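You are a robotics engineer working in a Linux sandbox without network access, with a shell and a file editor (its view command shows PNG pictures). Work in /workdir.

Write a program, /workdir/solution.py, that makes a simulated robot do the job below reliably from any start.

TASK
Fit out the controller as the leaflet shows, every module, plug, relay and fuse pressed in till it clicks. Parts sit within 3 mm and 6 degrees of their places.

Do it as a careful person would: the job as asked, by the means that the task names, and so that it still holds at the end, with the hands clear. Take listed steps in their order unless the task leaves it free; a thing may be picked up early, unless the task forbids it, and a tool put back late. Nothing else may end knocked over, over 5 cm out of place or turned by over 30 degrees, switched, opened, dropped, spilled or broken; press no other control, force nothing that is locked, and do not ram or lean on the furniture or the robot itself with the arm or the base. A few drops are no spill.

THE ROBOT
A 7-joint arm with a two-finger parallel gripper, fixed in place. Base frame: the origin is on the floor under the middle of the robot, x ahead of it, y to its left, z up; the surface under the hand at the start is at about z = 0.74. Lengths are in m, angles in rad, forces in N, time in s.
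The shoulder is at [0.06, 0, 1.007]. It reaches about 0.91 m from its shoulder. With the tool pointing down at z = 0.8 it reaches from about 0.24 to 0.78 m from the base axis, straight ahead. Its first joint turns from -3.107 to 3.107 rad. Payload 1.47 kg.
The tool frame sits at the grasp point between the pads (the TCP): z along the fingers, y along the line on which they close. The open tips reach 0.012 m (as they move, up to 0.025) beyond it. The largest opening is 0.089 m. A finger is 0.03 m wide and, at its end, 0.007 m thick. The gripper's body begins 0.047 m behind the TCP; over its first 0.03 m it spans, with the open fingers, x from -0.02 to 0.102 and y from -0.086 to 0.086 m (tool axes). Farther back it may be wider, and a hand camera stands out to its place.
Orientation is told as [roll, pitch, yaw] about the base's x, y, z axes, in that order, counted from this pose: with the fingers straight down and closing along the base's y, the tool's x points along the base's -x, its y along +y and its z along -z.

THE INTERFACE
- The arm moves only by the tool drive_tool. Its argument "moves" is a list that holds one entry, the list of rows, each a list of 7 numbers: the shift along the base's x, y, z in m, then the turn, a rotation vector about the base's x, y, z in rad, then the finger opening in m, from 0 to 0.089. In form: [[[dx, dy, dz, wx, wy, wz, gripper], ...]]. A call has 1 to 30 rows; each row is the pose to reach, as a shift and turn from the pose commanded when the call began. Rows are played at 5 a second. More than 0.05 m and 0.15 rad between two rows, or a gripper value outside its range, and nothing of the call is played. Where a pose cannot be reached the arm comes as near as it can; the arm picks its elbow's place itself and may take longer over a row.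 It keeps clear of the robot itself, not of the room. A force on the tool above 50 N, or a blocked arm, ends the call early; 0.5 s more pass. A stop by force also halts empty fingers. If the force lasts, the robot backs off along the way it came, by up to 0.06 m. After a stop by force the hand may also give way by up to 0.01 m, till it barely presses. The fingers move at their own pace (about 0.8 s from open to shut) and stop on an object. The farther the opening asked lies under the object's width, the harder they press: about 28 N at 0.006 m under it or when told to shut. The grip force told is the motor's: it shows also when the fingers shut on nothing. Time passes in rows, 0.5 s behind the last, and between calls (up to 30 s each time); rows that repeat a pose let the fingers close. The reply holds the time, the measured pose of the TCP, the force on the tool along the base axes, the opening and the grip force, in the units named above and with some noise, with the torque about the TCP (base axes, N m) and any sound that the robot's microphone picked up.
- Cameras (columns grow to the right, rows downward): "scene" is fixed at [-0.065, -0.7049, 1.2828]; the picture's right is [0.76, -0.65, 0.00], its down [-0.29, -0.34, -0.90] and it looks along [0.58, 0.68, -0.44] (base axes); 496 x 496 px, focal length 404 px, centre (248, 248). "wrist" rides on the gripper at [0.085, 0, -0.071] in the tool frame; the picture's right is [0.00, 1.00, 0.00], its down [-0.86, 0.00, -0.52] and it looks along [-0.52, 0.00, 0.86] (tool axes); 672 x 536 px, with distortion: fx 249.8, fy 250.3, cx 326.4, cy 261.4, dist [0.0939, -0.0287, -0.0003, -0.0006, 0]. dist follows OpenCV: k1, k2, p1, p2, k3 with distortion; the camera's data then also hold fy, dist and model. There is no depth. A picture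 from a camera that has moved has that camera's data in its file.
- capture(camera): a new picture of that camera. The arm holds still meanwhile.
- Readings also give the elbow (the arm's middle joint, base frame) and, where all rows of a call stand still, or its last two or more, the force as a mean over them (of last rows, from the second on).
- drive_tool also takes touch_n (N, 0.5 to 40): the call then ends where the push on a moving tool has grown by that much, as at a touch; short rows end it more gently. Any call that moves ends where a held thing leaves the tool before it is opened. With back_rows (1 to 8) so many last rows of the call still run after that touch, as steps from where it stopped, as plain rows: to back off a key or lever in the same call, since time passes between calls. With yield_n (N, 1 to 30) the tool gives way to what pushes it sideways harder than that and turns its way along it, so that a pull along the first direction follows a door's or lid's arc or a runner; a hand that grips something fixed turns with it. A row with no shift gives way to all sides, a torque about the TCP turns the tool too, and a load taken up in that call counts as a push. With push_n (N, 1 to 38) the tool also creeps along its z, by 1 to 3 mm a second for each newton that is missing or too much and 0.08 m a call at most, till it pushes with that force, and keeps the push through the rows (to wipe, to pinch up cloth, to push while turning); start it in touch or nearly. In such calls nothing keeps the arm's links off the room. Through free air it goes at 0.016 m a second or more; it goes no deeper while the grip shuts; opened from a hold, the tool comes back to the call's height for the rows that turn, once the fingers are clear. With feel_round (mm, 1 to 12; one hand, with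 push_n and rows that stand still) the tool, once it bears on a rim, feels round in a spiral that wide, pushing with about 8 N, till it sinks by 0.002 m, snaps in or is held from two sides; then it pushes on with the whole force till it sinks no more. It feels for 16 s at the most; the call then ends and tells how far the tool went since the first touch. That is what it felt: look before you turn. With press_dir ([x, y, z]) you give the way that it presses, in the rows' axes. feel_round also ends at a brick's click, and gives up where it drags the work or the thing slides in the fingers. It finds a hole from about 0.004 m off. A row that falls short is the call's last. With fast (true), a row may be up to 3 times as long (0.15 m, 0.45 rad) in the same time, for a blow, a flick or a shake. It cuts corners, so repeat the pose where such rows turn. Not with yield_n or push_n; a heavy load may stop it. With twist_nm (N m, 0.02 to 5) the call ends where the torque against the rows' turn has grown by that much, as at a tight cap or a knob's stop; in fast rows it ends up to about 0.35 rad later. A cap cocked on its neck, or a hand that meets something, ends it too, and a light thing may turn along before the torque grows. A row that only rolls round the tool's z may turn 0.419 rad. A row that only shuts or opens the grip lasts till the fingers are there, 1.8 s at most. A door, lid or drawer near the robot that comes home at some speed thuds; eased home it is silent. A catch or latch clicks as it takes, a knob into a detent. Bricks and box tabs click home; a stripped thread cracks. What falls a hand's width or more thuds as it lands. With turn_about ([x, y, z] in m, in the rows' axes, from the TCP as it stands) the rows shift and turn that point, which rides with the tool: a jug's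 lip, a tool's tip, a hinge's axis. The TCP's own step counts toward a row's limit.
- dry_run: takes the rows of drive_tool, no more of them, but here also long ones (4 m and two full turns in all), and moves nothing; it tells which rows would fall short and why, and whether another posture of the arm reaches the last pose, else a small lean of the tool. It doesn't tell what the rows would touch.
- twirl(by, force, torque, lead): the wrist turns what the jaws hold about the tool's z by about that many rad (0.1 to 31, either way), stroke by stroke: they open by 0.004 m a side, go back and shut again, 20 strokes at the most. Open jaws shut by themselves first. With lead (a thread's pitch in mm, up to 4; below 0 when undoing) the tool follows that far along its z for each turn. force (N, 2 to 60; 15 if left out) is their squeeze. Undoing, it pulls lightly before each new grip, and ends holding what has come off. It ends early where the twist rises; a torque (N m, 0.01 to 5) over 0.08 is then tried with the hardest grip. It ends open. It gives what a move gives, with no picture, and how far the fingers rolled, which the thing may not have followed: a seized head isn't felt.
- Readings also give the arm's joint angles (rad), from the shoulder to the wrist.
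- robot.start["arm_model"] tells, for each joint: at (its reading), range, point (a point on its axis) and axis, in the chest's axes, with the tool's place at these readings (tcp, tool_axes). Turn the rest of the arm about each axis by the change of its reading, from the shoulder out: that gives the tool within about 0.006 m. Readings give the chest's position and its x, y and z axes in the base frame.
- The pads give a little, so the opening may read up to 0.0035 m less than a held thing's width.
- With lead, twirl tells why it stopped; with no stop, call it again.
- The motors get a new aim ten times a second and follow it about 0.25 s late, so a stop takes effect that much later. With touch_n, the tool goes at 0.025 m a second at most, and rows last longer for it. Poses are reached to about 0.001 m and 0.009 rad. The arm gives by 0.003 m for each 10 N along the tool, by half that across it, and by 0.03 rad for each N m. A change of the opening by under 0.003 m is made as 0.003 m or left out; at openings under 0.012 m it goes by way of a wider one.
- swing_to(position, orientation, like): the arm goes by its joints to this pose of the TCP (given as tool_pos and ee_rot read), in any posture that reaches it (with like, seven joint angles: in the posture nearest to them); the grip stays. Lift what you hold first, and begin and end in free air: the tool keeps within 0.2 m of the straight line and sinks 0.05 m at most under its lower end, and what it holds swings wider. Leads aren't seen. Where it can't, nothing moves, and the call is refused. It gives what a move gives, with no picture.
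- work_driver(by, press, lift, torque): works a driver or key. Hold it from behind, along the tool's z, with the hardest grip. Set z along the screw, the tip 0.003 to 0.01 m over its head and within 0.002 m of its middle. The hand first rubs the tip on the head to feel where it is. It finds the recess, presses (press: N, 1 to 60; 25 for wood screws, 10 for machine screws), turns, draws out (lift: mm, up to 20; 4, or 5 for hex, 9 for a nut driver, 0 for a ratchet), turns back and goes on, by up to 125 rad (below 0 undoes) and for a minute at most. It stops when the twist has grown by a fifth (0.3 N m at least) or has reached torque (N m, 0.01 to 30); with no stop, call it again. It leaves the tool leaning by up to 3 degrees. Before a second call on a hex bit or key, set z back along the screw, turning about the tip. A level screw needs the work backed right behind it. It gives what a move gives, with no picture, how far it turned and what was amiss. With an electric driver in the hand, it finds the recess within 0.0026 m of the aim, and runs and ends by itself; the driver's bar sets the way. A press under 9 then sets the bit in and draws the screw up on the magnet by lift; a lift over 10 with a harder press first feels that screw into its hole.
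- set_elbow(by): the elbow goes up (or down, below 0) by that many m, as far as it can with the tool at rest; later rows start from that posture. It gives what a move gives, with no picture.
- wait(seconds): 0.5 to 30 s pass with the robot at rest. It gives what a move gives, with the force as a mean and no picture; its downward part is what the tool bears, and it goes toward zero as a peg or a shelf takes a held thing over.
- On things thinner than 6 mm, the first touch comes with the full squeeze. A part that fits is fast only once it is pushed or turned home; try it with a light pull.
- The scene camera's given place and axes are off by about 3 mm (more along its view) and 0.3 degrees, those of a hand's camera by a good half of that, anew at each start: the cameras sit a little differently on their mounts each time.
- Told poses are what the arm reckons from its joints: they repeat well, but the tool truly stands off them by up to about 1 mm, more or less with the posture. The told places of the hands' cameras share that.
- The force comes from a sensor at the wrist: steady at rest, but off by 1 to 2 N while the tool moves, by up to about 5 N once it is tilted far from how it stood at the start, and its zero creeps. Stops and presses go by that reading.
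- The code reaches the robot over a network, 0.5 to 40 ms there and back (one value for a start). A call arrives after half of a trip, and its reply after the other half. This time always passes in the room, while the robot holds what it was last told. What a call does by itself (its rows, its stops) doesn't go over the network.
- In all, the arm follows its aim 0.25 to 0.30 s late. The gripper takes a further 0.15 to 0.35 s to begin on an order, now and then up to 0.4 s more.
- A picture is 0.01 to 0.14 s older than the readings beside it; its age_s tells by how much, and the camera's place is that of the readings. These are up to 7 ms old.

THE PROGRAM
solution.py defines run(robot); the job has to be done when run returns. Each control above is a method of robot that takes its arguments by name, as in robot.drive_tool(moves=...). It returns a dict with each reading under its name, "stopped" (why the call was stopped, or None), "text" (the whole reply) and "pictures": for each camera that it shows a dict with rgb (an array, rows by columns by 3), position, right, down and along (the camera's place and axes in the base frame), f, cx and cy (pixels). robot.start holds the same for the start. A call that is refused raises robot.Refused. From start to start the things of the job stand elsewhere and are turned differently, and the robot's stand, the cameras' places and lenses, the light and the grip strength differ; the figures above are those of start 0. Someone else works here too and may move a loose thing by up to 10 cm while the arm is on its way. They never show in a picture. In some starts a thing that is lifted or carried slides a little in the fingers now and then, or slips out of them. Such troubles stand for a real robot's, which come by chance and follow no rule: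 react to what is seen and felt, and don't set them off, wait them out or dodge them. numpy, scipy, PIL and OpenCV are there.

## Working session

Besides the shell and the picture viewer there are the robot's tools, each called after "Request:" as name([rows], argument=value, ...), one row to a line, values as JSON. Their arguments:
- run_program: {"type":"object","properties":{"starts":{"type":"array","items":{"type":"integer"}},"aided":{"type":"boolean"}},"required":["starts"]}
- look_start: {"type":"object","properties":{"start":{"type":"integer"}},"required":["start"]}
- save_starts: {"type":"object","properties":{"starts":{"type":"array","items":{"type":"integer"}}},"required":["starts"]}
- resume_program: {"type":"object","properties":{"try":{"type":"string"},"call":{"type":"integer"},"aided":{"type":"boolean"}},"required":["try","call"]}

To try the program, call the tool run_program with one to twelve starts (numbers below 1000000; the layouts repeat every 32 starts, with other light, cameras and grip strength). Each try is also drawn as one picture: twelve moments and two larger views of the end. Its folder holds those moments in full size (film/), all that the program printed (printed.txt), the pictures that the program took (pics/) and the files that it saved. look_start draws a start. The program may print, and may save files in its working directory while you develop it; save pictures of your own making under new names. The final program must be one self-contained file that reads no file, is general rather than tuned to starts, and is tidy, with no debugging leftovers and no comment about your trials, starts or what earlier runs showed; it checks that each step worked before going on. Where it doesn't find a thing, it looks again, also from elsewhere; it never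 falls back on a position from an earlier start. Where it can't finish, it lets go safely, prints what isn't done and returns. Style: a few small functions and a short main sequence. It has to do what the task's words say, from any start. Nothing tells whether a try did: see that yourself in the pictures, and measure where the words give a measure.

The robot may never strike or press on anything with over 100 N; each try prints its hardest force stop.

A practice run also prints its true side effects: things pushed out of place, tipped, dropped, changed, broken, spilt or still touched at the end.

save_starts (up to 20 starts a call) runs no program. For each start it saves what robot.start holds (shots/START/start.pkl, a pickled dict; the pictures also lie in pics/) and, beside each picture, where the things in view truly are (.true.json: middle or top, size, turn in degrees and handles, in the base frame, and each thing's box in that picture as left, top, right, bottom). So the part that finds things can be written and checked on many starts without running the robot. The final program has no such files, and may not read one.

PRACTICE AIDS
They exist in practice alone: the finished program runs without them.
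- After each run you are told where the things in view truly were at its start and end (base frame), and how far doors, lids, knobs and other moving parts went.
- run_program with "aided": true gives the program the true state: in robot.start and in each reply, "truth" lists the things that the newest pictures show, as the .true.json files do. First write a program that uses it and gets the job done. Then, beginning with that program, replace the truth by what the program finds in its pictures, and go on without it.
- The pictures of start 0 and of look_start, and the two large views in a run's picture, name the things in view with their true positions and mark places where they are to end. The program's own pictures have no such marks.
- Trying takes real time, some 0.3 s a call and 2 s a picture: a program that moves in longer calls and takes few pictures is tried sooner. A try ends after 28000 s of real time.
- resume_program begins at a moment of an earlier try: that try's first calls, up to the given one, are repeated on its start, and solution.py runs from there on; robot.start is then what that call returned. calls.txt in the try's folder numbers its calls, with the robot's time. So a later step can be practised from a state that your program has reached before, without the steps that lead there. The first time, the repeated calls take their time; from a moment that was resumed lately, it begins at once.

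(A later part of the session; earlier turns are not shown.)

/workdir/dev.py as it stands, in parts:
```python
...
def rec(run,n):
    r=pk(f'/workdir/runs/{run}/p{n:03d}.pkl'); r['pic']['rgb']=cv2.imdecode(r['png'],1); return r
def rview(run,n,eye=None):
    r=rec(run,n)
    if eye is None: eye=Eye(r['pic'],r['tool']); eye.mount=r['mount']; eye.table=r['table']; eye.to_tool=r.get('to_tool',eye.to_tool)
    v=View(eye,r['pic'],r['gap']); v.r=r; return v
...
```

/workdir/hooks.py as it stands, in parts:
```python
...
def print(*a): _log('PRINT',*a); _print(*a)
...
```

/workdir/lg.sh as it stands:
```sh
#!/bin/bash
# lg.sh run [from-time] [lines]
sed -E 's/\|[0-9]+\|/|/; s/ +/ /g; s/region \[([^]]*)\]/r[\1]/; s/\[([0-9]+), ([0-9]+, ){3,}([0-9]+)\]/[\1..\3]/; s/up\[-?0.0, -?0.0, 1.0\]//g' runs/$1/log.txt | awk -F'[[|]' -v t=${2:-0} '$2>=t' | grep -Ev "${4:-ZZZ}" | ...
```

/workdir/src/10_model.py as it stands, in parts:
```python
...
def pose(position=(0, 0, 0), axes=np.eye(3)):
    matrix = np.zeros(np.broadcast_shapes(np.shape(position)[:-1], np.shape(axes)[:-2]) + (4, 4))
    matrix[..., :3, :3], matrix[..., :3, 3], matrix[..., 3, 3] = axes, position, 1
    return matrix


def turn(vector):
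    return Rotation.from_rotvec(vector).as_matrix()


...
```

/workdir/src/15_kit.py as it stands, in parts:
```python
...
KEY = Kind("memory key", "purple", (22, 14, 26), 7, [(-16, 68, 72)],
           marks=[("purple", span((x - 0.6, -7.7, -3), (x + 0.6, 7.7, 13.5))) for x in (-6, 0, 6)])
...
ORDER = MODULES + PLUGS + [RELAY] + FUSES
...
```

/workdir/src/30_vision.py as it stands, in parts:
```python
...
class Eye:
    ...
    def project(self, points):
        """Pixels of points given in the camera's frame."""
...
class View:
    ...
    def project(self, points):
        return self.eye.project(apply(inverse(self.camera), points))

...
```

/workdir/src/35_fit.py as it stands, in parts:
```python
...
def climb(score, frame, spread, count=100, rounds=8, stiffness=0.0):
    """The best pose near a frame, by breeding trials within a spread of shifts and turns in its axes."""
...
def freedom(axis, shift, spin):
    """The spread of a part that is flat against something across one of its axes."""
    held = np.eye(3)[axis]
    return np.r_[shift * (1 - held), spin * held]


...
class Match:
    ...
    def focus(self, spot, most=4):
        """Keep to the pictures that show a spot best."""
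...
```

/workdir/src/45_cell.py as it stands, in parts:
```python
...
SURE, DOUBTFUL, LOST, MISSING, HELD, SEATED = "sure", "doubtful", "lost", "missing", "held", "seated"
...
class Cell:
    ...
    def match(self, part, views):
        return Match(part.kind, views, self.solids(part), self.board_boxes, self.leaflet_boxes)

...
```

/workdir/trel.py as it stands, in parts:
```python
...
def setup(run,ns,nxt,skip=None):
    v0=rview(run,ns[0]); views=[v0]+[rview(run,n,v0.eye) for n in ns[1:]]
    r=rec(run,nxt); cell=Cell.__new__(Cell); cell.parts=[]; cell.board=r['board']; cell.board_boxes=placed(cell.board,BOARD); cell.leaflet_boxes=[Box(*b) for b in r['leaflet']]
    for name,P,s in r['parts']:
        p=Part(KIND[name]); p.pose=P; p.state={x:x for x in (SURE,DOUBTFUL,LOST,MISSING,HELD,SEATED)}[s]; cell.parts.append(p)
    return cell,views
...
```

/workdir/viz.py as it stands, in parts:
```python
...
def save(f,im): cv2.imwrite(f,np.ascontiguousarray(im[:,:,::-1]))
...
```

```bash
cd /workdir; rm -rf runs/*/pics; grep -c . runs/022*/log.txt; grep -H "UNSEATED\|PRINT\|SURVEY\|EXAMINE\|MOVE.* to \|REFUSED" runs/022*/log.txt | cut -c1-220; grep -n "memory key" runs/022_start36/log.txt | cut -c1-220
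```

```text
runs/022_start33/log.txt:214
runs/022_start36/log.txt:273
runs/022_start43/log.txt:227
runs/022_start46/log.txt:289
runs/022_start47/log.txt:222
runs/022_start64/log.txt:233
runs/022_start65/log.txt:226
runs/022_start66/log.txt:235
runs/022_start33/log.txt:[30|28|p8]  SURVEY
runs/022_start33/log.txt:[856|774|p78] PRINT All parts are fitted.
runs/022_start36/log.txt:[28|28|p8]  SURVEY
runs/022_start36/log.txt:[53|124|p18]  EXAMINE power module doubtful
runs/022_start36/log.txt:[92|145|p21] MOVE power module to [380.  20. 768.] yaw6 up[0.0, 0.0, 1.0] from [792.  292.1 767.7] yaw23 up[0.0, 0.0, 1.0] axis 1 SKEW lean 20 twist 0.6 tip [-19.   12.2  -8.2]
runs/022_start36/log.txt:[118|166|p24]  EXAMINE power module doubtful
runs/022_start36/log.txt:[431|422|p49]  EXAMINE memory key doubtful
runs/022_start36/log.txt:[445|437|p52] MOVE memory key to [ 380. -440.  751.] yaw-49 up[-1.0, 0.0, 0.0] from [515.7 344.1 752.9] yaw-26 up[0.0, 0.0, -1.0] axis 1  lean 25 twist -1.8 tip [-6.2  0.  -3.7]
runs/022_start36/log.txt:[476|464|p55]  EXAMINE memory key doubtful
runs/022_start36/log.txt:[494|481|p58] MOVE memory key to [ 380. -460.  753.] yaw10 up[0.0, 0.0, 1.0] from [ 379.6 -441.1  750.7] yaw14 up[1.0, 0.0, -0.0] axis 1  lean 30 twist -0.1 tip [-0.8  0.  13.4]
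runs/022_start36/log.txt:[519|504|p61]  EXAMINE memory key doubtful
runs/022_start36/log.txt:[533|517|p64] MOVE memory key to [ 380. -440.  747.] yaw-49 up[0.0, 1.0, 0.0] from [ 379.4 -459.7  752.7] yaw8 up[-0.0, 0.0, -1.0] axis 0  lean 30 twist 0.4 tip [0.  8.9 0.5]
runs/022_start36/log.txt:[558|532|p67]  EXAMINE memory key doubtful
runs/022_start36/log.txt:[572|541|p70] MOVE memory key to [ 380. -460.  753.] yaw-50 up[0.0, 0.0, 1.0] from [ 380.3 -440.5  746.9] yaw-49 up[0.0, 1.0, 0.0] axis 0  lean 60 twist -2.0 tip [ 0.   8.9 -0.5]
runs/022_start36/log.txt:[596|555|p73]  EXAMINE memory key doubtful
runs/022_start36/log.txt:[1114|1011|p115] PRINT All parts are fitted.
runs/022_start43/log.txt:[29|30|p8]  SURVEY
runs/022_start43/log.txt:[179|199|p24]    REFUSED it found no way there; nothing moved [0.32, 0.33, -0.21, 2.04, -2.16, 0.03, 2.28] [0.2, 0.52, -0.0, 1.64, -0.0, 0.99, 0.19]
runs/022_start43/log.txt:[954|854|p81] PRINT All parts are fitted.
runs/022_start46/log.txt:[30|28|p8]  SURVEY
runs/022_start46/log.txt:[132|158|p23] PRINT processor module: things are not where they were
runs/022_start46/log.txt:[134|159|p23]  EXAMINE processor module lost
runs/022_start46/log.txt:[152|172|p26]  EXAMINE processor module doubtful
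runs/022_start46/log.txt:[413|393|p48]  EXAMINE memory key doubtful
runs/022_start46/log.txt:[426|407|p51] MOVE memory key to [380. 100. 747.] yaw15 up[0.0, 1.0, 0.0] from [455.6 366.8 752.9] yaw-29 up[-0.0, -0.0, -1.0] axis 0  lean 30 twist 2.7 tip [0.  8.9 0.5]
runs/022_start46/log.txt:[459|431|p54]  EXAMINE memory key doubtful
runs/022_start46/log.txt:[472|443|p57] MOVE memory key to [380. 120. 753.] yaw18 up[0.0, 0.0, 1.0] from [379.4  99.7 747. ] yaw14 up[-0.0, -1.0, -0.0] axis 0  lean 60 twist 2.2 tip [ 0.  -8.9 -0.5]
runs/022_start46/log.txt:[500|465|p60]  EXAMINE memory key doubtful
runs/022_start46/log.txt:[642|579|p74] PRINT yellow plug: it slipped out of the fingers
runs/022_start46/log.txt:[644|580|p74]  EXAMINE yellow plug lost
runs/022_start46/log.txt:[660|591|p77]  EXAMINE yellow plug doubtful
runs/022_start46/log.txt:[1046|928|p110] PRINT All parts are fitted.
runs/022_start47/log.txt:[29|27|p8]  SURVEY
runs/022_start47/log.txt:[870|763|p78] PRINT All parts are fitted.
runs/022_start64/log.txt:[31|29|p8]  SURVEY
runs/022_start64/log.txt:[938|824|p82] PRINT All parts are fitted.
runs/022_start65/log.txt:[29|28|p8]  SURVEY
runs/022_start65/log.txt:[948|861|p82] PRINT All parts are fitted.
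runs/022_start66/log.txt:[30|30|p8]  SURVEY
runs/022_start66/log.txt:[82|122|p19] PRINT power module: things are not where they were
runs/022_start66/log.txt:[84|123|p19]  EXAMINE power module lost
runs/022_start66/log.txt:[100|135|p22]  EXAMINE power module doubtful
runs/022_start66/log.txt:[896|804|p86] PRINT All parts are fitted.
15:[53|100|p18]  find memory key [9, 10, 11, 12, 13, 14, 15, 16, 17, 18] region [0.589, -0.007, 0.339] 0.5 [515.4 344.3 753. ] yaw-28 up[0.0, 0.0, 1.0]  ERR[-0.6 -0.7  0. ] dyaw-1 tilt0
111:[431|422|p49]  EXAMINE memory key doubtful
112:[445|433|p52]  find memory key [50, 51, 52] region [0.515, 0.344, 0.048] 0.49 [515.1 343.7 753. ] yaw159 up[-0.0, -0.0, -1.0]  ERR[-0.9 -1.3  0. ] dyaw-174 tilt0
113:[445|433|p52]   refine memory key [0.59, 0.51] moved [ 0.6  0.4 -0.1]  ERR[-0.3 -0.9 -0.1] dyaw1 tilt0 
114:[445|437|p52] MOVE memory key to [ 380. -440.  751.] yaw-49 up[-1.0, 0.0, 0.0] from [515.7 344.1 752.9] yaw-26 up[0.0, 0.0, -1.0] axis 1  lean 25 twist -1.8 tip [-6.2  0.  -3.7]
115:[455|444|p53]   refine memory key [0.74, 0.71] moved [-0.   0.3 -0.3]  ERR[-0.3 -0.6 -0.4] dyaw-1 tilt0 
122:[476|464|p55]  EXAMINE memory key doubtful
123:[494|480|p58]  find memory key [56, 57, 58] region [0.38, -0.44, 0.045] 0.66 [ 379.6 -441.   751. ] yaw180 up[-1.0, -0.0, -0.0]  ERR[-0.4 -1.   0. ] dyaw49 tilt90
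124:[494|480|p58]   refine memory key [0.7, 0.63] moved [-0.1 -0.1 -0.3]  ERR[-0.4 -1.1 -0.3] dyaw-117 tilt90 
125:[494|481|p58] MOVE memory key to [ 380. -460.  753.] yaw10 up[0.0, 0.0, 1.0] from [ 379.6 -441.1  750.7] yaw14 up[1.0, 0.0, -0.0] axis 1  lean 30 twist -0.1 tip [-0.8  0.  13.4]
126:[501|486|p59]   refine memory key [0.74, 0.57] moved [ 0.5 -0.3 -0.1]  ERR[ 0.1 -1.3 -0.4] dyaw-117 tilt90 
131:[519|504|p61]  EXAMINE memory key doubtful
132:[533|516|p64]  find memory key [62, 63, 64] region [0.379, -0.46, 0.045] 0.61 [ 379.4 -459.8  753. ] yaw-172 up[0.0, -0.0, -1.0] 
133:[533|517|p64]   refine memory key [0.62, 0.6] moved [ 0.   0.  -0.3]  
134:[533|517|p64] MOVE memory key to [ 380. -440.  747.] yaw-49 up[0.0, 1.0, 0.0] from [ 379.4 -459.7  752.7] yaw8 up[-0.0, 0.0, -1.0] axis 0  lean 30 twist 0.4 tip [0.  8.9 0.5]
135:[541|520|p65]   refine memory key [0.81, 0.57] moved [-0.   0.3 -0.2]  
140:[558|532|p67]  EXAMINE memory key doubtful
141:[572|540|p70]  find memory key [68, 69, 70] region [0.38, -0.44, 0.045] 0.63 [ 380.3 -440.5  747. ] yaw130 up[-0.0, -1.0, 0.0]  ERR[-0.7 -0.5  0. ] dyaw-1 tilt90
142:[572|541|p70]   refine memory key [0.8, 0.5] moved [-0.  -0.  -0.1]  ERR[-0.7 -0.5 -0.1] dyaw180 tilt90 
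143:[572|541|p70] MOVE memory key to [ 380. -460.  753.] yaw-50 up[0.0, 0.0, 1.0] from [ 380.3 -440.5  746.9] yaw-49 up[0.0, 1.0, 0.0] axis 0  lean 60 twist -2.0 tip [ 0.   8.9 -0.5]
144:[577|544|p71]   refine memory key [0.84, 0.48] moved [0.2 0.2 0. ]  ERR[-0.5 -0.4 -0.1] dyaw180 tilt90 
149:[596|555|p73]  EXAMINE memory key doubtful
150:[612|565|p76]  find memory key [74, 75, 76] region [0.379, -0.46, 0.045] 0.51 [ 378.5 -461.1  753. ] yaw129 up[0.0, 0.0, 1.0]  ERR[-0.5 -0.1  0. ] dyaw-1 tilt0
151:[612|565|p76]   refine memory key [0.62, 0.43] moved [-0.  -0.  -0.1]  ERR[-0.5 -0.1 -0.1] dyaw179 tilt0 
152:[612|565|p76] MOVE memory key seat from [ 378.5 -461.1  752.9] yaw-51 up[0.0, 0.0, 1.0] axis 1  lean 0 twist -0.1 tip [ 4.  0. -2.]
153:[618|568|p77]   refine memory key [0.73, 0.51] moved [ 0.2 -0.1 -0.3]  ERR[-0.4 -0.2 -0.4] dyaw179 tilt0 
```

```bash
cd /workdir && export OMP_NUM_THREADS=1 OPENBLAS_NUM_THREADS=1 && python3 - <<'E'
from dev import *
rows=[]
for run,groups in (('022_start36',[(50,51,52,53),(56,57,58,59),(62,63,64,65),(68,69,70,71),(74,75,76,77)]),('022_start46',[(49,50,51,52),(55,56,57,58)])):
  for g in groups:
    P=[P for n,P,s in rec(run,g[-1])['parts'] if n=='memory key'][0]; row=[]
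    for n in g:
        v=rview(run,n); u=v.project(P[None,:3,3])[0]
        im=cv2.resize(cv2.getRectSubPix(v.rgb,(64,56),tuple(map(float,u))),None,fx=4,fy=4,interpolation=cv2.INTER_CUBIC)
        im=np.uint8(np.clip((im/255)**0.7*255,0,255)); cv2.putText(im,str(n),(4,16),0,0.6,(255,255,255),2); row.append(im)
    rows.append(np.hstack(row))
viz.save('v/a.png',np.vstack(rows))
E
```

```text
(no output)
```

View /workdir/v/a.png

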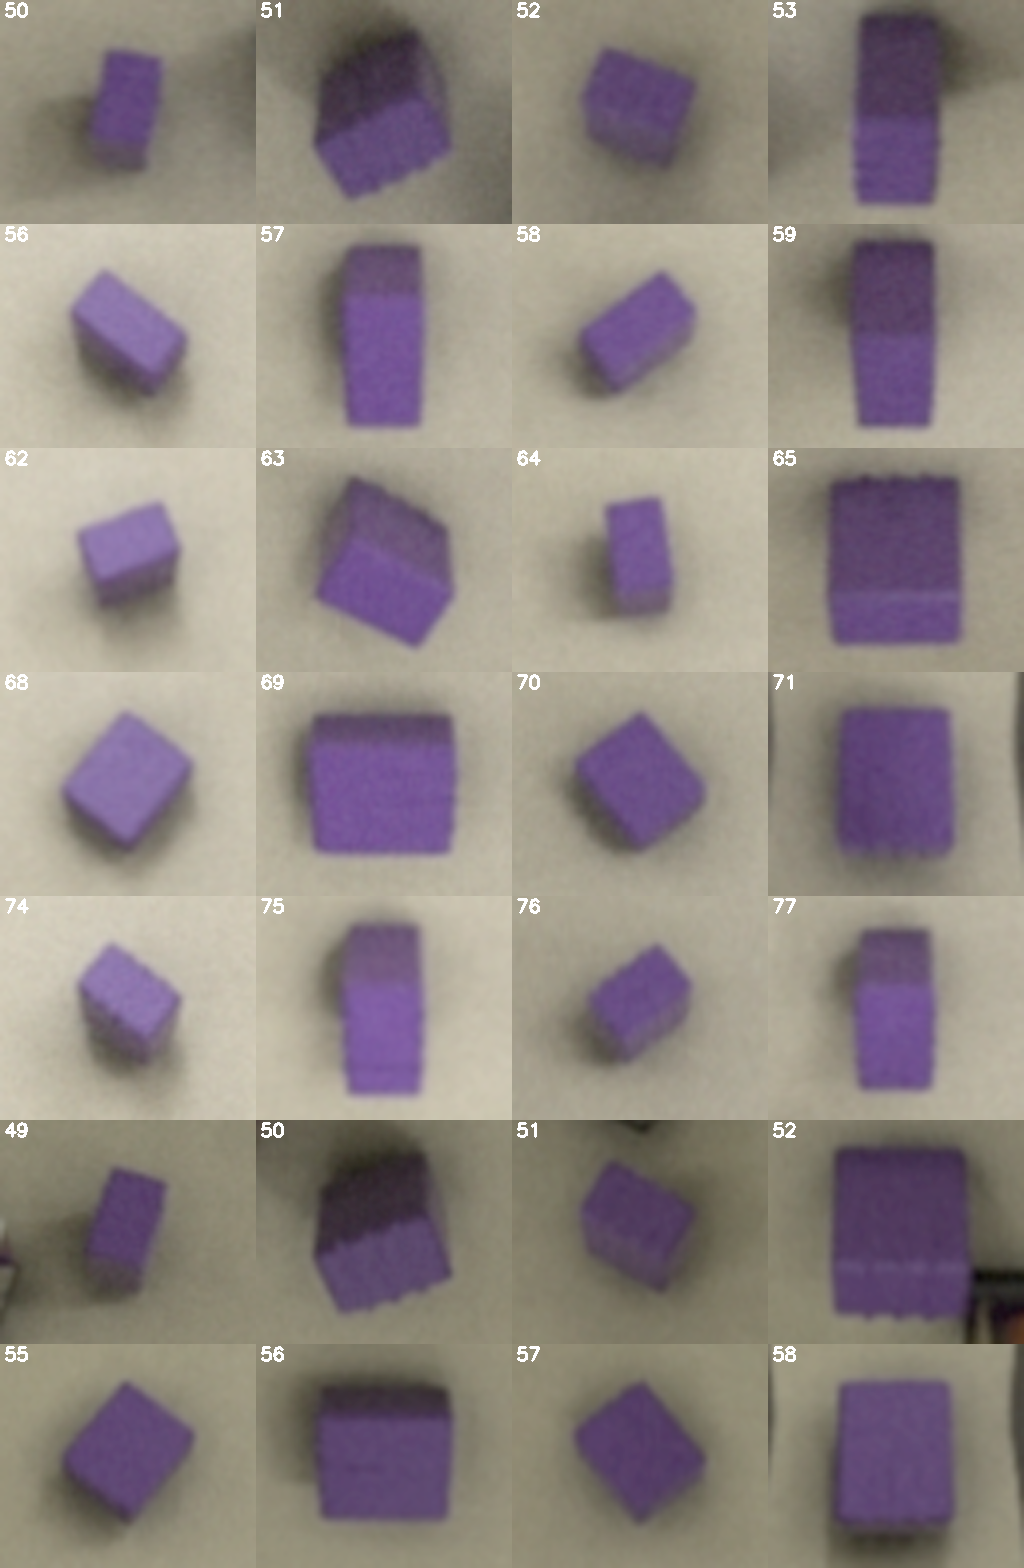

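```bash
cd /workdir && grep -n "memory key" runs/019_start35/log.txt | cut -c1-200; ./lg.sh 019_start35 400 70 "ZZZ" | sed -n 1,70p | cut -c1-170
```

```text
13:[58|82|p18]  find memory key [9, 10, 11, 12, 13, 14, 15, 16, 17, 18] region [0.589, -0.007, 0.339] 0.5 [523.7 431.1 753. ] yaw-9 up[0.0, 0.0, 1.0]  ERR[-0.3  1.1  0. ] dyaw-0 tilt0
57:[182|272|p34]   refine memory key [0.65, 0.41] moved [ 0.2 -0.3  0.2]  ERR[-0.1  0.9  0.2] dyaw-1 tilt0 
178:[618|625|p81]  EXAMINE memory key doubtful
179:[631|637|p84]   refine memory key [0.56, 0.37] moved [0. 0. 0.]  ERR[-0.2  0.8  0.1] dyaw179 tilt0 
180:[631|639|p84]   refine memory key [0.56, 0.37] moved [0. 0. 0.]  ERR[-0.2  0.8  0.1] dyaw-1 tilt0 
181:[631|639|p84]   refine memory key [0.56, 0.37] moved [-0.1 -0.   0.1]  ERR[-0.2  0.8  0.3] dyaw-1 tilt0 
182:[631|639|p84]  find memory key [82, 83, 84] region [0.524, 0.431, 0.045] 0.45 [523.9 430.8 753. ] yaw-9 up[0.0, 0.0, 1.0]  ERR[-0.1  0.8  0. ] dyaw-0 tilt0
183:[631|639|p84]   refine memory key [0.56, 0.37] moved [-0.   0.   0.2]  ERR[-0.1  0.9  0.2] dyaw-0 tilt0 
184:[631|639|p84] MOVE memory key seat from [523.9 430.9 753.2] yaw-9 up[0.0, 0.0, 1.0] axis 1  lean 0 twist 0.9 tip [ 4.  0. -2.]
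185:[643|647|p85]   refine memory key [0.62, 0.52] moved [ 0.   0.1 -0.3]  ERR[-0.1  1.  -0.1] dyaw0 tilt0 
201:[706|717|p92] PRINT memory key: it does not snap home
204:[717|727|p93]  EXAMINE memory key doubtful
205:[729|739|p96]   refine memory key [0.54, 0.38] moved [0.1 0.1 0.2]  ERR[0.5 0.3 0.4] dyaw0 tilt0 
206:[729|741|p96]   refine memory key [0.54, 0.38] moved [0.1 0.1 0.3]  ERR[0.5 0.3 0.5] dyaw-180 tilt0 
207:[729|741|p96]   refine memory key [0.54, 0.38] moved [ 1.7 -0.6  0.3]  ERR[0.5 0.3 0.2] dyaw1 tilt0 
208:[729|741|p96]  find memory key [94, 95, 96] region [0.524, 0.431, 0.045] 0.45 [525.4 430.2 753. ] yaw171 up[0.0, 0.0, 1.0]  ERR[0.4 0.2 0. ] dyaw-180 tilt0
209:[729|741|p96]   refine memory key [0.54, 0.38] moved [0.1 0.1 0.4]  ERR[0.5 0.3 0.4] dyaw1 tilt0 
210:[729|741|p96] MOVE memory key seat from [525.5 430.3 753.4] yaw-8 up[0.0, 0.0, 1.0] axis 1  lean 0 twist 0.9 tip [ 4.  0. -2.]
211:[739|746|p97]   refine memory key [0.63, 0.52] moved [-0.3  0.1 -0.4]  ERR[ 0.2  0.4 -0. ] dyaw1 tilt0 
[409|p57] find analogue module [55, 56, 57] r[0.741, -0.321, 0.207] 0.95 [ 773.9 -321.9 754. ] yaw2 up[-0.0, 1.0, 0.0] ERR[1.5 0.6 0. ] dyaw-163 tilt90
[409|p57] refine analogue module [0.96, 0.93] moved [-0. 0. 0.] ERR[1.5 0.6 0. ] dyaw-163 tilt90 
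[409|p57] refine red plug [0.56, 0.74] moved [ 0.1 -0.3 0.2] ERR[0.9 0.6 0.5] dyaw0 tilt0 
[409|p57] refine 1 A fuse [0.18, 0.65] moved [-0.1 -0.1 -0.3] 
[409|p57] refine 4 A fuse [0.45, 0.68] moved [-0.3 -0.1 -0.3] 
[409|p57] EXAMINE analogue module doubtful
[427|p60] find analogue module [58, 59, 60] r[0.774, -0.322, 0.048] 0.99 [ 773.8 -322.1 754. ] yaw1 up[-0.0, 1.0, 0.0] ERR[1.4 0.5 0. ] dyaw-164 tilt90
[427|p60] refine analogue module [0.95, 1.04] moved [-0.2 0.2 0.1] ERR[1.3 0.6 0.1] dyaw-163 tilt90 
[427|p60] MOVE analogue module to [ 380. -420. 754.] yaw-23 up[0.0, 1.0, 0.0] from [ 773.7 -321.9 754.1] yaw2 up[-0.0, 1.0, 0.0] axis 0 SKEW lean 23 twist 1.2 tip [-1. 5.
[431|p61] refine analogue module [0.81, 1.0] moved [-0.1 -0.2 -0.1] ERR[ 1.2 0.5 -0. ] dyaw-163 tilt90 
[431|p61] refine red plug [0.86, 0.74] moved [-0. 0. 0.1] ERR[0.9 0.6 0.6] dyaw-0 tilt0 
[437|p62] gripped 0.082 27.6
[442|p63] slide 1.0 [ 0. -0.4 -0.1] [ 0. 0.1 -0. ] ERR[ 1.4 -0.2 -0.4] dyaw75 tilt90
[445|p63] drive fell short [ 0. -0.5 3.6] [-0.2 0.2 0.1] [-0.6 0.1 0.1] stopped in row 2: th
[447|p63] EXAMINE analogue module doubtful
[459|p66] find analogue module [64, 65, 66] r[0.38, -0.42, 0.045] 0.98 [ 380.2 -420.9 754. ] yaw-24 up[0.0, 1.0, 0.0] ERR[1.1 0.3 0. ] dyaw-164 tilt90
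[459|p66] refine analogue module [0.93, 1.04] moved [-0. 0.1 0. ] ERR[1.2 0.3 0. ] dyaw-163 tilt90 
[459|p66] MOVE analogue module to [ 380. -420. 768.] yaw-48  from [ 380.2 -420.9 754. ] yaw-23 up[0.0, 1.0, 0.0] axis 0 lean 35 twist 0.8 tip [ 0. 0.3 10. ]
[465|p67] refine analogue module [0.68, 0.86] moved [ 0. 0.8 -0.1] ERR[ 1.2 1.1 -0. ] dyaw-164 tilt90 
[471|p68] held (array([1.4, 0.8, 0. ]), [0.31, 0.59], ' ERR[ 1.5 1.9 -0. ] dyaw34 tilt90')
[471|p68] gripped 0.08 27.5
[479|p69] slide 1.0 [-0. 0. -0.2] [ 0. -0.1 -0. ] ERR[ 0.7 0.7 -1.5] dyaw0 tilt0
[482|p69] drive fell short [0.3 0.3 2.6] [-0.1 0.1 0. ] [-0.3 0. 0.4] stopped in row 2: th
[485|p69] EXAMINE analogue module doubtful
[496|p72] find analogue module [70, 71, 72] r[0.38, -0.42, 0.045] 0.69 [ 380.5 -418.4 768. ] yaw-48  ERR[0.5 1.5 0.5] dyaw-0 tilt0
[496|p72] refine analogue module [0.65, 0.78] moved [ 0.3 -1.3 0.2] ERR[0.7 0.1 0.7] dyaw0 tilt0 
[496|p72] MOVE analogue module seat from [ 380.7 -419.7 768.2] yaw-48  axis 1 lean 0 twist -0.1 tip [-0. 0. -8.]
[508|p74] held (array([ 0.1, 1.1, -0. ]), [0.56, 0.59], ' ERR[0.9 1.3 0.7] dyaw0 tilt0')
[508|p74] gripped 0.0279 27.5
[513|p75] slide 1.0 [ 0.3 -0.1 -0. ] [0. 0.5 0. ] ERR[0.4 0.8 0.2] dyaw0 tilt0
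[518|p75] drive fell short [-0.1 0.1 8.6] [ 0. -0.4 -0.1] [-0.9 0.5 0.3] stopped in row 1: th
[525|p75] press {'feel_round': 5} snaps 1 went [-1. 0. -7.8] [-0.2 0. 0. ]
[533|p75] drive fell short [-0.2 -0.3 3.4] [-0.1 0.1 0.3] [-1. 0.3 1.1] stopped in row 2: th
[536|p75] press {'yield_n': 3} snaps 0 went [-3.8 0.6 0.1] [ 1.5 -0.1 3.3]
[538|p75] MOVE bus module seat from [694. 229.8 767.9] yaw-22  axis 1 lean 0 twist 0.7 tip [-0. 0. -8.]
[549|p77] held (array([-0.4, 0.4, 0. ]), [0.4, 0.51], ' ERR[-0. 0.6 0.4] dyaw0 tilt0')
[549|p77] gripped 0.0279 27.8
[554|p78] slide 1.0 [-0.2 -0. -0. ] [ 0. -0.1 0. ] ERR[ 0.1 1.6 -0.4] dyaw-0 tilt0
[559|p78] drive fell short [0.1 0.2 7.9] [-0. 0.2 -0. ] [-0.6 0. 0.2] stopped in row 2: th
[565|p78] press {'feel_round': 5} snaps 1 went [-0.7 0.1 -8.1] [-0.3 0.3 0.8]
[573|p78] drive fell short [ 0. -0.1 3.5] [-0.1 -0. 0. ] [-0.5 0.5 0.7] stopped in row 2: th
[577|p78] press {'yield_n': 3} snaps 0 went [-3.5 0.9 -0.1] [ 1.6 -0.6 3.5]
[579|p78] MOVE supply plug seat from [ 474.8 -223.4 752.9] yaw3  axis 1 lean 5 twist -0.5 tip [0. 0. 0.]
[583|p79] refine supply plug [0.81, 0.81] moved [-0.4 0.2 -0.1] ERR[ 0.4 0.7 -0.3] dyaw0 tilt0 
[583|p79] refine yellow plug [0.84, 0.74] moved [-0.5 -0.3 -0.5] ERR[ 0.8 0.2 -0.4] dyaw-0 tilt0 
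[583|p79] refine relay [0.54, 0.77] moved [-0.4 -0.1 -0. ] ERR[0.5 0.7 0.3] dyaw-0 tilt0 
[583|p79] refine relay [0.41, 0.57] moved [-0.2 0.5 -0.1] ERR[0.9 1. 0.5] dyaw1 tilt0 
[589|p80] held (array([-0.8, 0.5, -0. ]), [0.04, 0.47], ' ERR[-0.4 1.2 -0.3] dyaw0 tilt1')
[589|p80] gripped 0.016 28.1
[594|p81] slide 1.0 [ 0.5 0. -2.2] [0. 0.2 0. ] ERR[-0.2 0.9 0.1] dyaw0 tilt0
[598|p81] drive fell short [-0.6 0.7 8.6] [-0.2 0.1 0. ] [-1.9 -0.6 1.8] stopped in row 1: th
[606|p81] press {'feel_round': 5} snaps 1 went [-0.9 -0.3 -6.2] [-0.4 0.1 1.2]
[613|p81] drive fell short [ 0.1 -0.5 3.2] [0.1 0.2 0.1] [-0.7 0.1 1.4] stopped in row 2: th
[617|p81] press {'yield_n': 3} snaps 0 went [-3.6 -0.9 0.1] [1.4 0.4 2.8]
[618|p81] EXAMINE memory key doubtful
[631|p84] refine memory key [0.56, 0.37] moved [0. 0. 0.] ERR[-0.2 0.8 0.1] dyaw179 tilt0 
[631|p84] refine memory key [0.56, 0.37] moved [0. 0. 0.] ERR[-0.2 0.8 0.1] dyaw-1 tilt0 
[631|p84] refine memory key [0.56, 0.37] moved [-0.1 -0. 0.1] ERR[-0.2 0.8 0.3] dyaw-1 tilt0 
[631|p84] find memory key [82, 83, 84] r[0.524, 0.431, 0.045] 0.45 [523.9 430.8 753. ] yaw-9  ERR[-0.1 0.8 0. ] dyaw-0 tilt0
[631|p84] refine memory key [0.56, 0.37] moved [-0. 0. 0.2] ERR[-0.1 0.9 0.2] dyaw-0 tilt0 
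[631|p84] MOVE memory key seat from [523.9 430.9 753.2] yaw-9  axis 1 lean 0 twist 0.9 tip [ 4. 0. -2.]
[643|p85] refine memory key [0.62, 0.52] moved [ 0. 0.1 -0.3] ERR[-0.1 1. -0.1] dyaw0 tilt0 
[649|p86] held (array([0.1, 0.5, 0. ]), [-0.23, 0.26], ' ERR[-0. 0.5 -0.1] dyaw0 tilt0')
[649|p86] gripped 0.014 28.1
[652|p87] slide 1.0 [-0.3 -0. -0.3] [-0. 0.4 -0. ] ERR[-0.1 1.2 -0.2] dyaw0 tilt0
[657|p87] drive fell short [0.3 0.4 8.2] [ 0. -0.3 0. ] [-0.5 0.1 0.7] stopped in row 1: th
[676|p87] press {'feel_round': 5} snaps 0 went [-5.6 -4.1 -2.4] [6.4 1.1 2. ]
[679|p88] slide 1.0 [-0. -0. 0.2] [ 0. -0.1 0. ] ERR[ 0.9 1. -0.4] dyaw0 tilt1
[682|p88] drive fell short [-0.3 -0.4 10.8] [ 0.1 -0.2 0.3] [-0.1 0.2 0.1] stopped in row 1: th
[685|p89] slide 1.0 [-0.2 0. 0.2] [-0. 0. -0.] ERR[ 0.3 1.4 -0.2] dyaw0 tilt1
```

```bash
cd /workdir && ./lg.sh 019_start35 676 32 "ZZZ" | cut -c1-170; grep -h "feel_round" runs/022*/log.txt | awk '{print ($0 ~ /snaps 0/)?"no":"yes"}' | sort | uniq -c;  grep -H -B4 "feel_round.*snaps 0" runs/022*/log.txt | sed 's/runs.022_//; s/  */ /g' | cut -c1-150 | grep -v "gripped\|held" | head -70
```

```text
[676|p87] press {'feel_round': 5} snaps 0 went [-5.6 -4.1 -2.4] [6.4 1.1 2. ]
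[679|p88] slide 1.0 [-0. -0. 0.2] [ 0. -0.1 0. ] ERR[ 0.9 1. -0.4] dyaw0 tilt1
[682|p88] drive fell short [-0.3 -0.4 10.8] [ 0.1 -0.2 0.3] [-0.1 0.2 0.1] stopped in row 1: th
[685|p89] slide 1.0 [-0.2 0. 0.2] [-0. 0. -0.] ERR[ 0.3 1.4 -0.2] dyaw0 tilt1
[688|p89] drive fell short [-0.3 0.2 10.6] [ 0.1 -0.3 0.3] [-0.1 0. 0.1] stopped in row 1: th
[691|p90] slide 1.0 [-0.3 0. 0.1] [-0. 0.3 -0. ] ERR[-0.2 1.2 -0.1] dyaw0 tilt0
[693|p90] drive fell short [ 0.9 0.1 10.6] [ 0.1 -0.1 0.2] [-0.4 -0.2 0.4] stopped in row 1: th
[696|p91] slide 1.0 [-0.3 0. 0.1] [ 0. -0.1 0. ] ERR[-0.1 1.4 -0. ] dyaw0 tilt0
[699|p91] drive fell short [ 0.3 -0.2 10.3] [0.1 0.3 0.3] [-0.3 0.4 0.2] stopped in row 1: th
[702|p92] slide 1.0 [-0.2 -0. 0.1] [-0. 0.3 -0. ] ERR[0.2 0.9 0. ] dyaw0 tilt0
[705|p92] drive fell short [-0.3 -0. 10.4] [ 0.1 -0.1 0.3] [-0.2 0.4 0.2] stopped in row 1: th
[706|p92] PRINT memory key: it does not snap home
[709|p93] slide 1.0 [-0.7 0. -0.3] [-0. 0. -0.] ERR[-0.2 1.6 -0.6] dyaw0 tilt0
[713|p93] drive fell short [-0.2 -0.6 3.8] [ 0.1 -0.1 -0. ] [-0.2 -0.1 0.7] stopped in row 2: th
[717|p93] EXAMINE memory key doubtful
[729|p96] refine memory key [0.54, 0.38] moved [0.1 0.1 0.2] ERR[0.5 0.3 0.4] dyaw0 tilt0 
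[729|p96] refine memory key [0.54, 0.38] moved [0.1 0.1 0.3] ERR[0.5 0.3 0.5] dyaw-180 tilt0 
[729|p96] refine memory key [0.54, 0.38] moved [ 1.7 -0.6 0.3] ERR[0.5 0.3 0.2] dyaw1 tilt0 
[729|p96] find memory key [94, 95, 96] r[0.524, 0.431, 0.045] 0.45 [525.4 430.2 753. ] yaw171  ERR[0.4 0.2 0. ] dyaw-180 tilt0
[729|p96] refine memory key [0.54, 0.38] moved [0.1 0.1 0.4] ERR[0.5 0.3 0.4] dyaw1 tilt0 
[729|p96] MOVE memory key seat from [525.5 430.3 753.4] yaw-8  axis 1 lean 0 twist 0.9 tip [ 4. 0. -2.]
[739|p97] refine memory key [0.63, 0.52] moved [-0.3 0.1 -0.4] ERR[ 0.2 0.4 -0. ] dyaw1 tilt0 
[745|p98] held (array([ 0.1, 0.6, -0. ]), [-0.25, 0.27], ' ERR[ 0.3 1. -0. ] dyaw0 tilt0')
[745|p98] gripped 0.014 28.2
[749|p99] slide 1.0 [-0. -0. -0.2] [0. 0.2 0. ] ERR[0.3 1.2 0.1] dyaw0 tilt0
[753|p99] drive fell short [ 0.5 -0.2 10.1] [ 0.1 -0.3 0. ] [-0.2 -0.1 0.1] stopped in row 1: th
[756|p100] slide 1.0 [-0.4 -0. -2.4] [0. 0.1 0. ] ERR[-0.1 0.8 -0.3] dyaw0 tilt0
[759|p100] drive fell short [-0.1 0.1 9.5] [ 0.1 -0.2 0. ] [-0.4 -0.1 0.6] stopped in row 1: th
[762|p101] slide 1.0 [-0.2 -0. -2.2] [0. 0. 0.] ERR[ 0.5 1. -0.1] dyaw0 tilt0
[764|p101] drive fell short [0. 0. 9.6] [ 0.1 -0.1 0. ] [0. 0.1 0.3] stopped in row 1: th
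[767|p102] slide 1.0 [-0.3 -0. -2.3] [0. 0.3 0. ] ERR[ 0.1 1.5 -0.5] dyaw0 tilt0
[770|p102] drive fell short [0.1 0.3 9.2] [-0. 0.2 0. ] [-0.4 0.1 0.5] stopped in row 1: th
     14 no
    160 yes
start36/log.txt-[354|353|p45] slide 1.0 [ 0. -0. 0.2] [-0. -0.2 0. ] ERR[-0.7 -1.3 -0.4] dyaw0 tilt0
start36/log.txt-[358|356|p45] drive fell short [0.1 0.3 7.3] [-0. 0.1 0. ] [ 0.5 0. -2.5] stopped in row 2: th
start36/log.txt:[367|365|p45] press {'feel_round': 5} snaps 0 went [-1.1 0.4 -5.9] [ 0.2 1. -0.7]
--
start43/log.txt-[92|126|p21] slide 1.0 [0.1 0. 0.3] [-0. -0.1 0. ] ERR[-0.4 -0.5 0.4] dyaw-0 tilt0
start43/log.txt-[96|129|p21] drive fell short [0. 0.3 8.1] [ 0.1 0.2 -0.1] [ 0.7 1.1 -3.3] stopped in row 1: th
start43/log.txt:[115|145|p21] press {'feel_round': 5} snaps 0 went [ 0.1 0.4 -5.5] [ 5.8 -3.1 -0.8]
start43/log.txt-[119|149|p22] slide 1.0 [ 0.1 -0.1 -0.3] [ 0. 1.5 -0. ] ERR[-1.5 -0.7 0.3] dyaw1 tilt3
start43/log.txt-[122|151|p22] drive fell short [0.4 0.5 8.6] [ 0.2 -0.1 -0. ] [ 0. -0.6 -4.4] stopped in row 1: th
start43/log.txt:[139|163|p22] press {'feel_round': 5} snaps 0 went [-3.3 -0.5 -5.1] [-0.4 -0.4 -1.5]
start43/log.txt-[142|166|p23] slide 1.0 [ 0.2 0. -0.1] [ 0. 1.1 -0. ] ERR[-1.6 -0.6 0.3] dyaw-0 tilt3
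start43/log.txt-[145|168|p23] drive fell short [0.5 0.9 8.3] [ 0. -0.2 -0.1] [ 0.1 -0.3 -1.9] stopped in row 1: th
start43/log.txt:[159|180|p23] press {'feel_round': 5} snaps 0 went [-3.6 -0.5 -5.4] [ 1. 1.1 -1.2]
--
start46/log.txt-[90|119|p21] slide 1.0 [ 0.1 -0. -0.2] [0. 0.4 0. ] ERR[ 0.2 0.9 -0.6] dyaw0 tilt0
start46/log.txt-[92|121|p21] drive fell short [-0.1 -0.2 7.6] [-0.1 0.1 0. ] [ 0. -0.8 -3.2] stopped in row 2: th
start46/log.txt:[102|129|p21] press {'feel_round': 5} snaps 0 went [-0.7 -1. -6.3] [ 1.9 1.6 -2.1]
--
start46/log.txt-[224|228|p35] slide 1.0 [ 0. 0. -0.] [0. 0. 0.] ERR[0.1 1.5 0.2] dyaw0 tilt0
start46/log.txt-[228|231|p35] drive fell short [ 0.3 -0.2 8.2] [-0.3 -0.1 0.1] [ 0. 0.3 -1.3] stopped in row 1: th
start46/log.txt:[238|240|p35] press {'feel_round': 5} snaps 0 went [-1.7 -1.6 -6.5] [ 1.3 0.7 -0.7]
--
start64/log.txt-[128|147|p24] slide 1.0 [-0. 0. -0.] [-0. 0. -0.] ERR[ 0.6 -1.2 0.4] dyaw-0 tilt0
start64/log.txt-[132|149|p24] drive fell short [0.1 0.6 8.3] [-0. -0.1 -0.1] [ 0.9 0.3 -2.8] stopped in row 1: th
start64/log.txt:[142|157|p24] press {'feel_round': 5} snaps 0 went [-1.6 -1. -6.2] [ 2.6 0.4 -0.6]
--
start64/log.txt-[270|254|p34] slide 1.0 [ 0.4 -0.1 0.8] [-0. 0.1 -0. ] ERR[ 0.7 -0.5 0.1] dyaw-0 tilt0
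start64/log.txt-[275|257|p34] drive fell short [0.3 0.6 7.9] [ 0.1 -0.2 -0.3] [ 0.3 0. -1.7] stopped in row 1: th
start64/log.txt:[284|266|p34] press {'feel_round': 5} snaps 0 went [-1.7 -1.5 -5.8] [ 2.7 0.1 -1.7]
--
start64/log.txt-[772|675|p72] slide 1.0 [-0.1 -0. 0.1] [-0. -0.5 -0. ] ERR[-0.4 -0.7 -0.7] dyaw-0 tilt0
start64/log.txt-[775|678|p72] drive fell short [-1.5 0.7 6.3] [-0.2 0.3 -0.2] [-3.3 0.5 2. ] stopped in row 2: th
start64/log.txt:[792|698|p72] press {'feel_round': 5} snaps 0 went [-2.6 -0.5 -0.4] [13.1 1.5 4.3]
--
start65/log.txt-[254|259|p33] slide 1.0 [-0.1 0. -0. ] [ 0. -0.1 -0. ] ERR[-0.6 1.5 0.6] dyaw0 tilt0
start65/log.txt-[258|262|p33] drive fell short [ 0.3 -0.1 8.1] [-0. 0.1 0. ] [ 0.7 -1.5 -1.6] stopped in row 1: th
start65/log.txt:[277|283|p33] press {'feel_round': 5} snaps 0 went [-0.2 0.5 -5.4] [ 2.9 -10.8 1.5]
start65/log.txt-[282|289|p34] slide 1.0 [-0.2 0. -0.4] [-0. 1.9 0. ] ERR[-0.8 1.4 -0. ] dyaw0 tilt3
start65/log.txt-[286|292|p34] drive fell short [0.7 0.2 6.7] [ 0.1 0.1 -0.2] [ 1.2 -0.4 -2.2] stopped in row 2: th
start65/log.txt:[294|300|p34] press {'feel_round': 5} snaps 0 went [-1.4 -1.3 -5.3] [ 0.9 -0.6 -2.1]
start65/log.txt-[298|305|p35] slide 1.0 [-0.2 0. -0.3] [-0. 2. 0.] ERR[0.1 0.5 0.9] dyaw0 tilt3
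start65/log.txt-[302|307|p35] drive fell short [0.7 0.3 6.7] [-0.1 -0.1 -0. ] [ 1.7 -0.5 -1.6] stopped in row 1: th
start65/log.txt:[310|316|p35] press {'feel_round': 5} snaps 0 went [-1.3 -1.2 -5.3] [ 3.1 -0.3 -2. ]
--
start65/log.txt-[703|646|p66] slide 1.0 [0.1 0. 0.2] [-0. -0.2 -0. ] ERR[-0.3 0.8 -0.2] dyaw0 tilt0
start65/log.txt-[708|649|p66] drive fell short [0.4 1.2 7.6] [-0.1 -0.2 0.1] [-4.5 -4.4 10.3] stopped in row 2: th
start65/log.txt:[725|665|p66] press {'feel_round': 5} snaps 0 went [-2.6 -7. -4.7] [6.7 6. 5.2]
--
start66/log.txt-[211|219|p34] slide 1.0 [-0. -0. 0.1] [ 0. -0.1 0. ] ERR[ 0.1 -0.3 -0.7] dyaw0 tilt0
start66/log.txt-[215|222|p34] drive fell short [ 0.8 -0.3 9.1] [0.1 0.1 0.2] [ 0.3 0.2 -0.9] stopped in row 1: th
start66/log.txt:[219|226|p34] press {'feel_round': 5} snaps 0 went [-4. 0. -7.6] [ 1.2 0.3 -0.2]
```

```bash
cd /workdir && cat exp9.py; grep -n "capture" runs/022_start36/calls.txt | sed -n '62,66p'
```

```text
def run(robot):
    arm=Arm(robot); t0=arm.tool; arm.opening=0.012
    def show(tag): _print(tag,(arm.tool-t0)[:3,3]*1000,arm.force)
    for place in (None,(0.54,0.132,0.766),(0.54,-0.178,0.766),(0.646,-0.166,0.766)):
        if place:
            arm.drive(raised(arm.tool,0.06)); t0=pose(place,attitude(0,0))@pose(-UP*tip_length(0.012)); t0[0,3]+=0.012*(place[0]<0.6)
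            arm.drive(raised(t0,0.11)); arm.drive(raised(t0,0.02)); arm.drive(raised(t0,-0.003),touch_n=3); t0=arm.tool
        for slope in (0.3,0.5):
            d=(-UP-slope*unit((arm.tool[:3,3]-SHOULDER)*(1,1,0))).tolist()
            arm.play([np.zeros(6)]*8,push_n=PUSH,press_dir=d); show(f'{place} {slope} press')
            arm.play([np.zeros(6)]*5,push_n=2,press_dir=d); show('   ease')
            arm.aim=arm.tool; arm.drive(raised(t0,0.01)); arm.drive(raised(t0,-0.003),touch_n=3)
    arm.drive(raised(arm.tool,0.06))
342:342 525.3 s capture
345:345 529.4 s capture
348:348 533.4 s capture
352:352 540.6 s capture
356:356 546.2 s capture
```

```bash
cd /workdir && export OMP_NUM_THREADS=1 OPENBLAS_NUM_THREADS=1 && cat > tflip.py <<'E'
from trel import *
from multiprocessing import Pool
import re
def one(run):
    out=[]
    cell,views=setup(run,list(range(9,19)),19)
    for p in cell.parts:
        if p.pose is None or p.kind.keyed or p.pose[2,2]<0.99 or p.state is not SURE and p.kind is not KEY: continue
        m=cell.match(p,views); m.focus(p.pose[:3,3]); vals=[]
        for half in np.eye(4,3)[[3,0]]*np.pi:
            F=p.pose@pose(axes=turn(half)); vals.append(climb(m.both,F,freedom(2,0.0015,0.08),56,7)[0])
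        out.append((p.kind.name,vals[1]/vals[0]))
    return out
if __name__=='__main__':
    with Pool(2) as p: R=sum(p.map(one,[os.path.basename(d) for d in sorted(glob.glob('runs/019*')+glob.glob('runs/022*'))],1),[])
    for k in ORDER:
        a=[v for n,v in R if n==k.name]
        if a: print(k.name,np.sort(a)[::max(1,len(a)//16)])
E
python3 tflip.py
```

```text
{'black': 44, 'coil': 12, 'amber': 108, 'orange': 4, 'white': 20}
supply plug [0.8  0.8  0.81 0.82 0.82 0.82 0.82 0.83 0.85 0.85 0.85 0.85 0.85 0.86 0.9  0.9 ]
memory key [0.99 0.99 0.99 0.99 1.   1.   1.   1.01 1.01 1.01 1.01 1.01 1.01 1.01 1.02 1.03]
blue plug [0.76 0.77 0.78 0.79 0.8  0.81 0.81 0.81 0.82 0.82 0.82 0.82 0.83 0.83 0.83 0.84]
red plug [0.76 0.78 0.79 0.79 0.81 0.81 0.81 0.82 0.82 0.82 0.82 0.82 0.82 0.82 0.83 0.85]
yellow plug [0.77 0.77 0.77 0.77 0.78 0.79 0.79 0.79 0.79 0.79 0.79 0.8  0.8  0.82 0.84 0.84]
green plug [0.75 0.76 0.76 0.77 0.77 0.77 0.78 0.78 0.78 0.79 0.8  0.81 0.81 0.81 0.81 0.84]
relay [0.32 0.38 0.4  0.41 0.42 0.42 0.43 0.43 0.44 0.44 0.46 0.47 0.48 0.49 0.5  0.51 0.52 0.55 0.57]
1 A fuse [0.73 0.74 0.75 0.75 0.76 0.77 0.78 0.78 0.79 0.79 0.8  0.81 0.81 0.81 0.82]
2 A fuse [0.85 0.86 0.88 0.88 0.88 0.88 0.88 0.89 0.89 0.91 0.92]
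4 A fuse [0.8  0.8  0.81 0.81 0.81 0.81 0.81 0.81 0.83 0.83 0.84 0.84 0.85 0.85 0.85 0.88]
```

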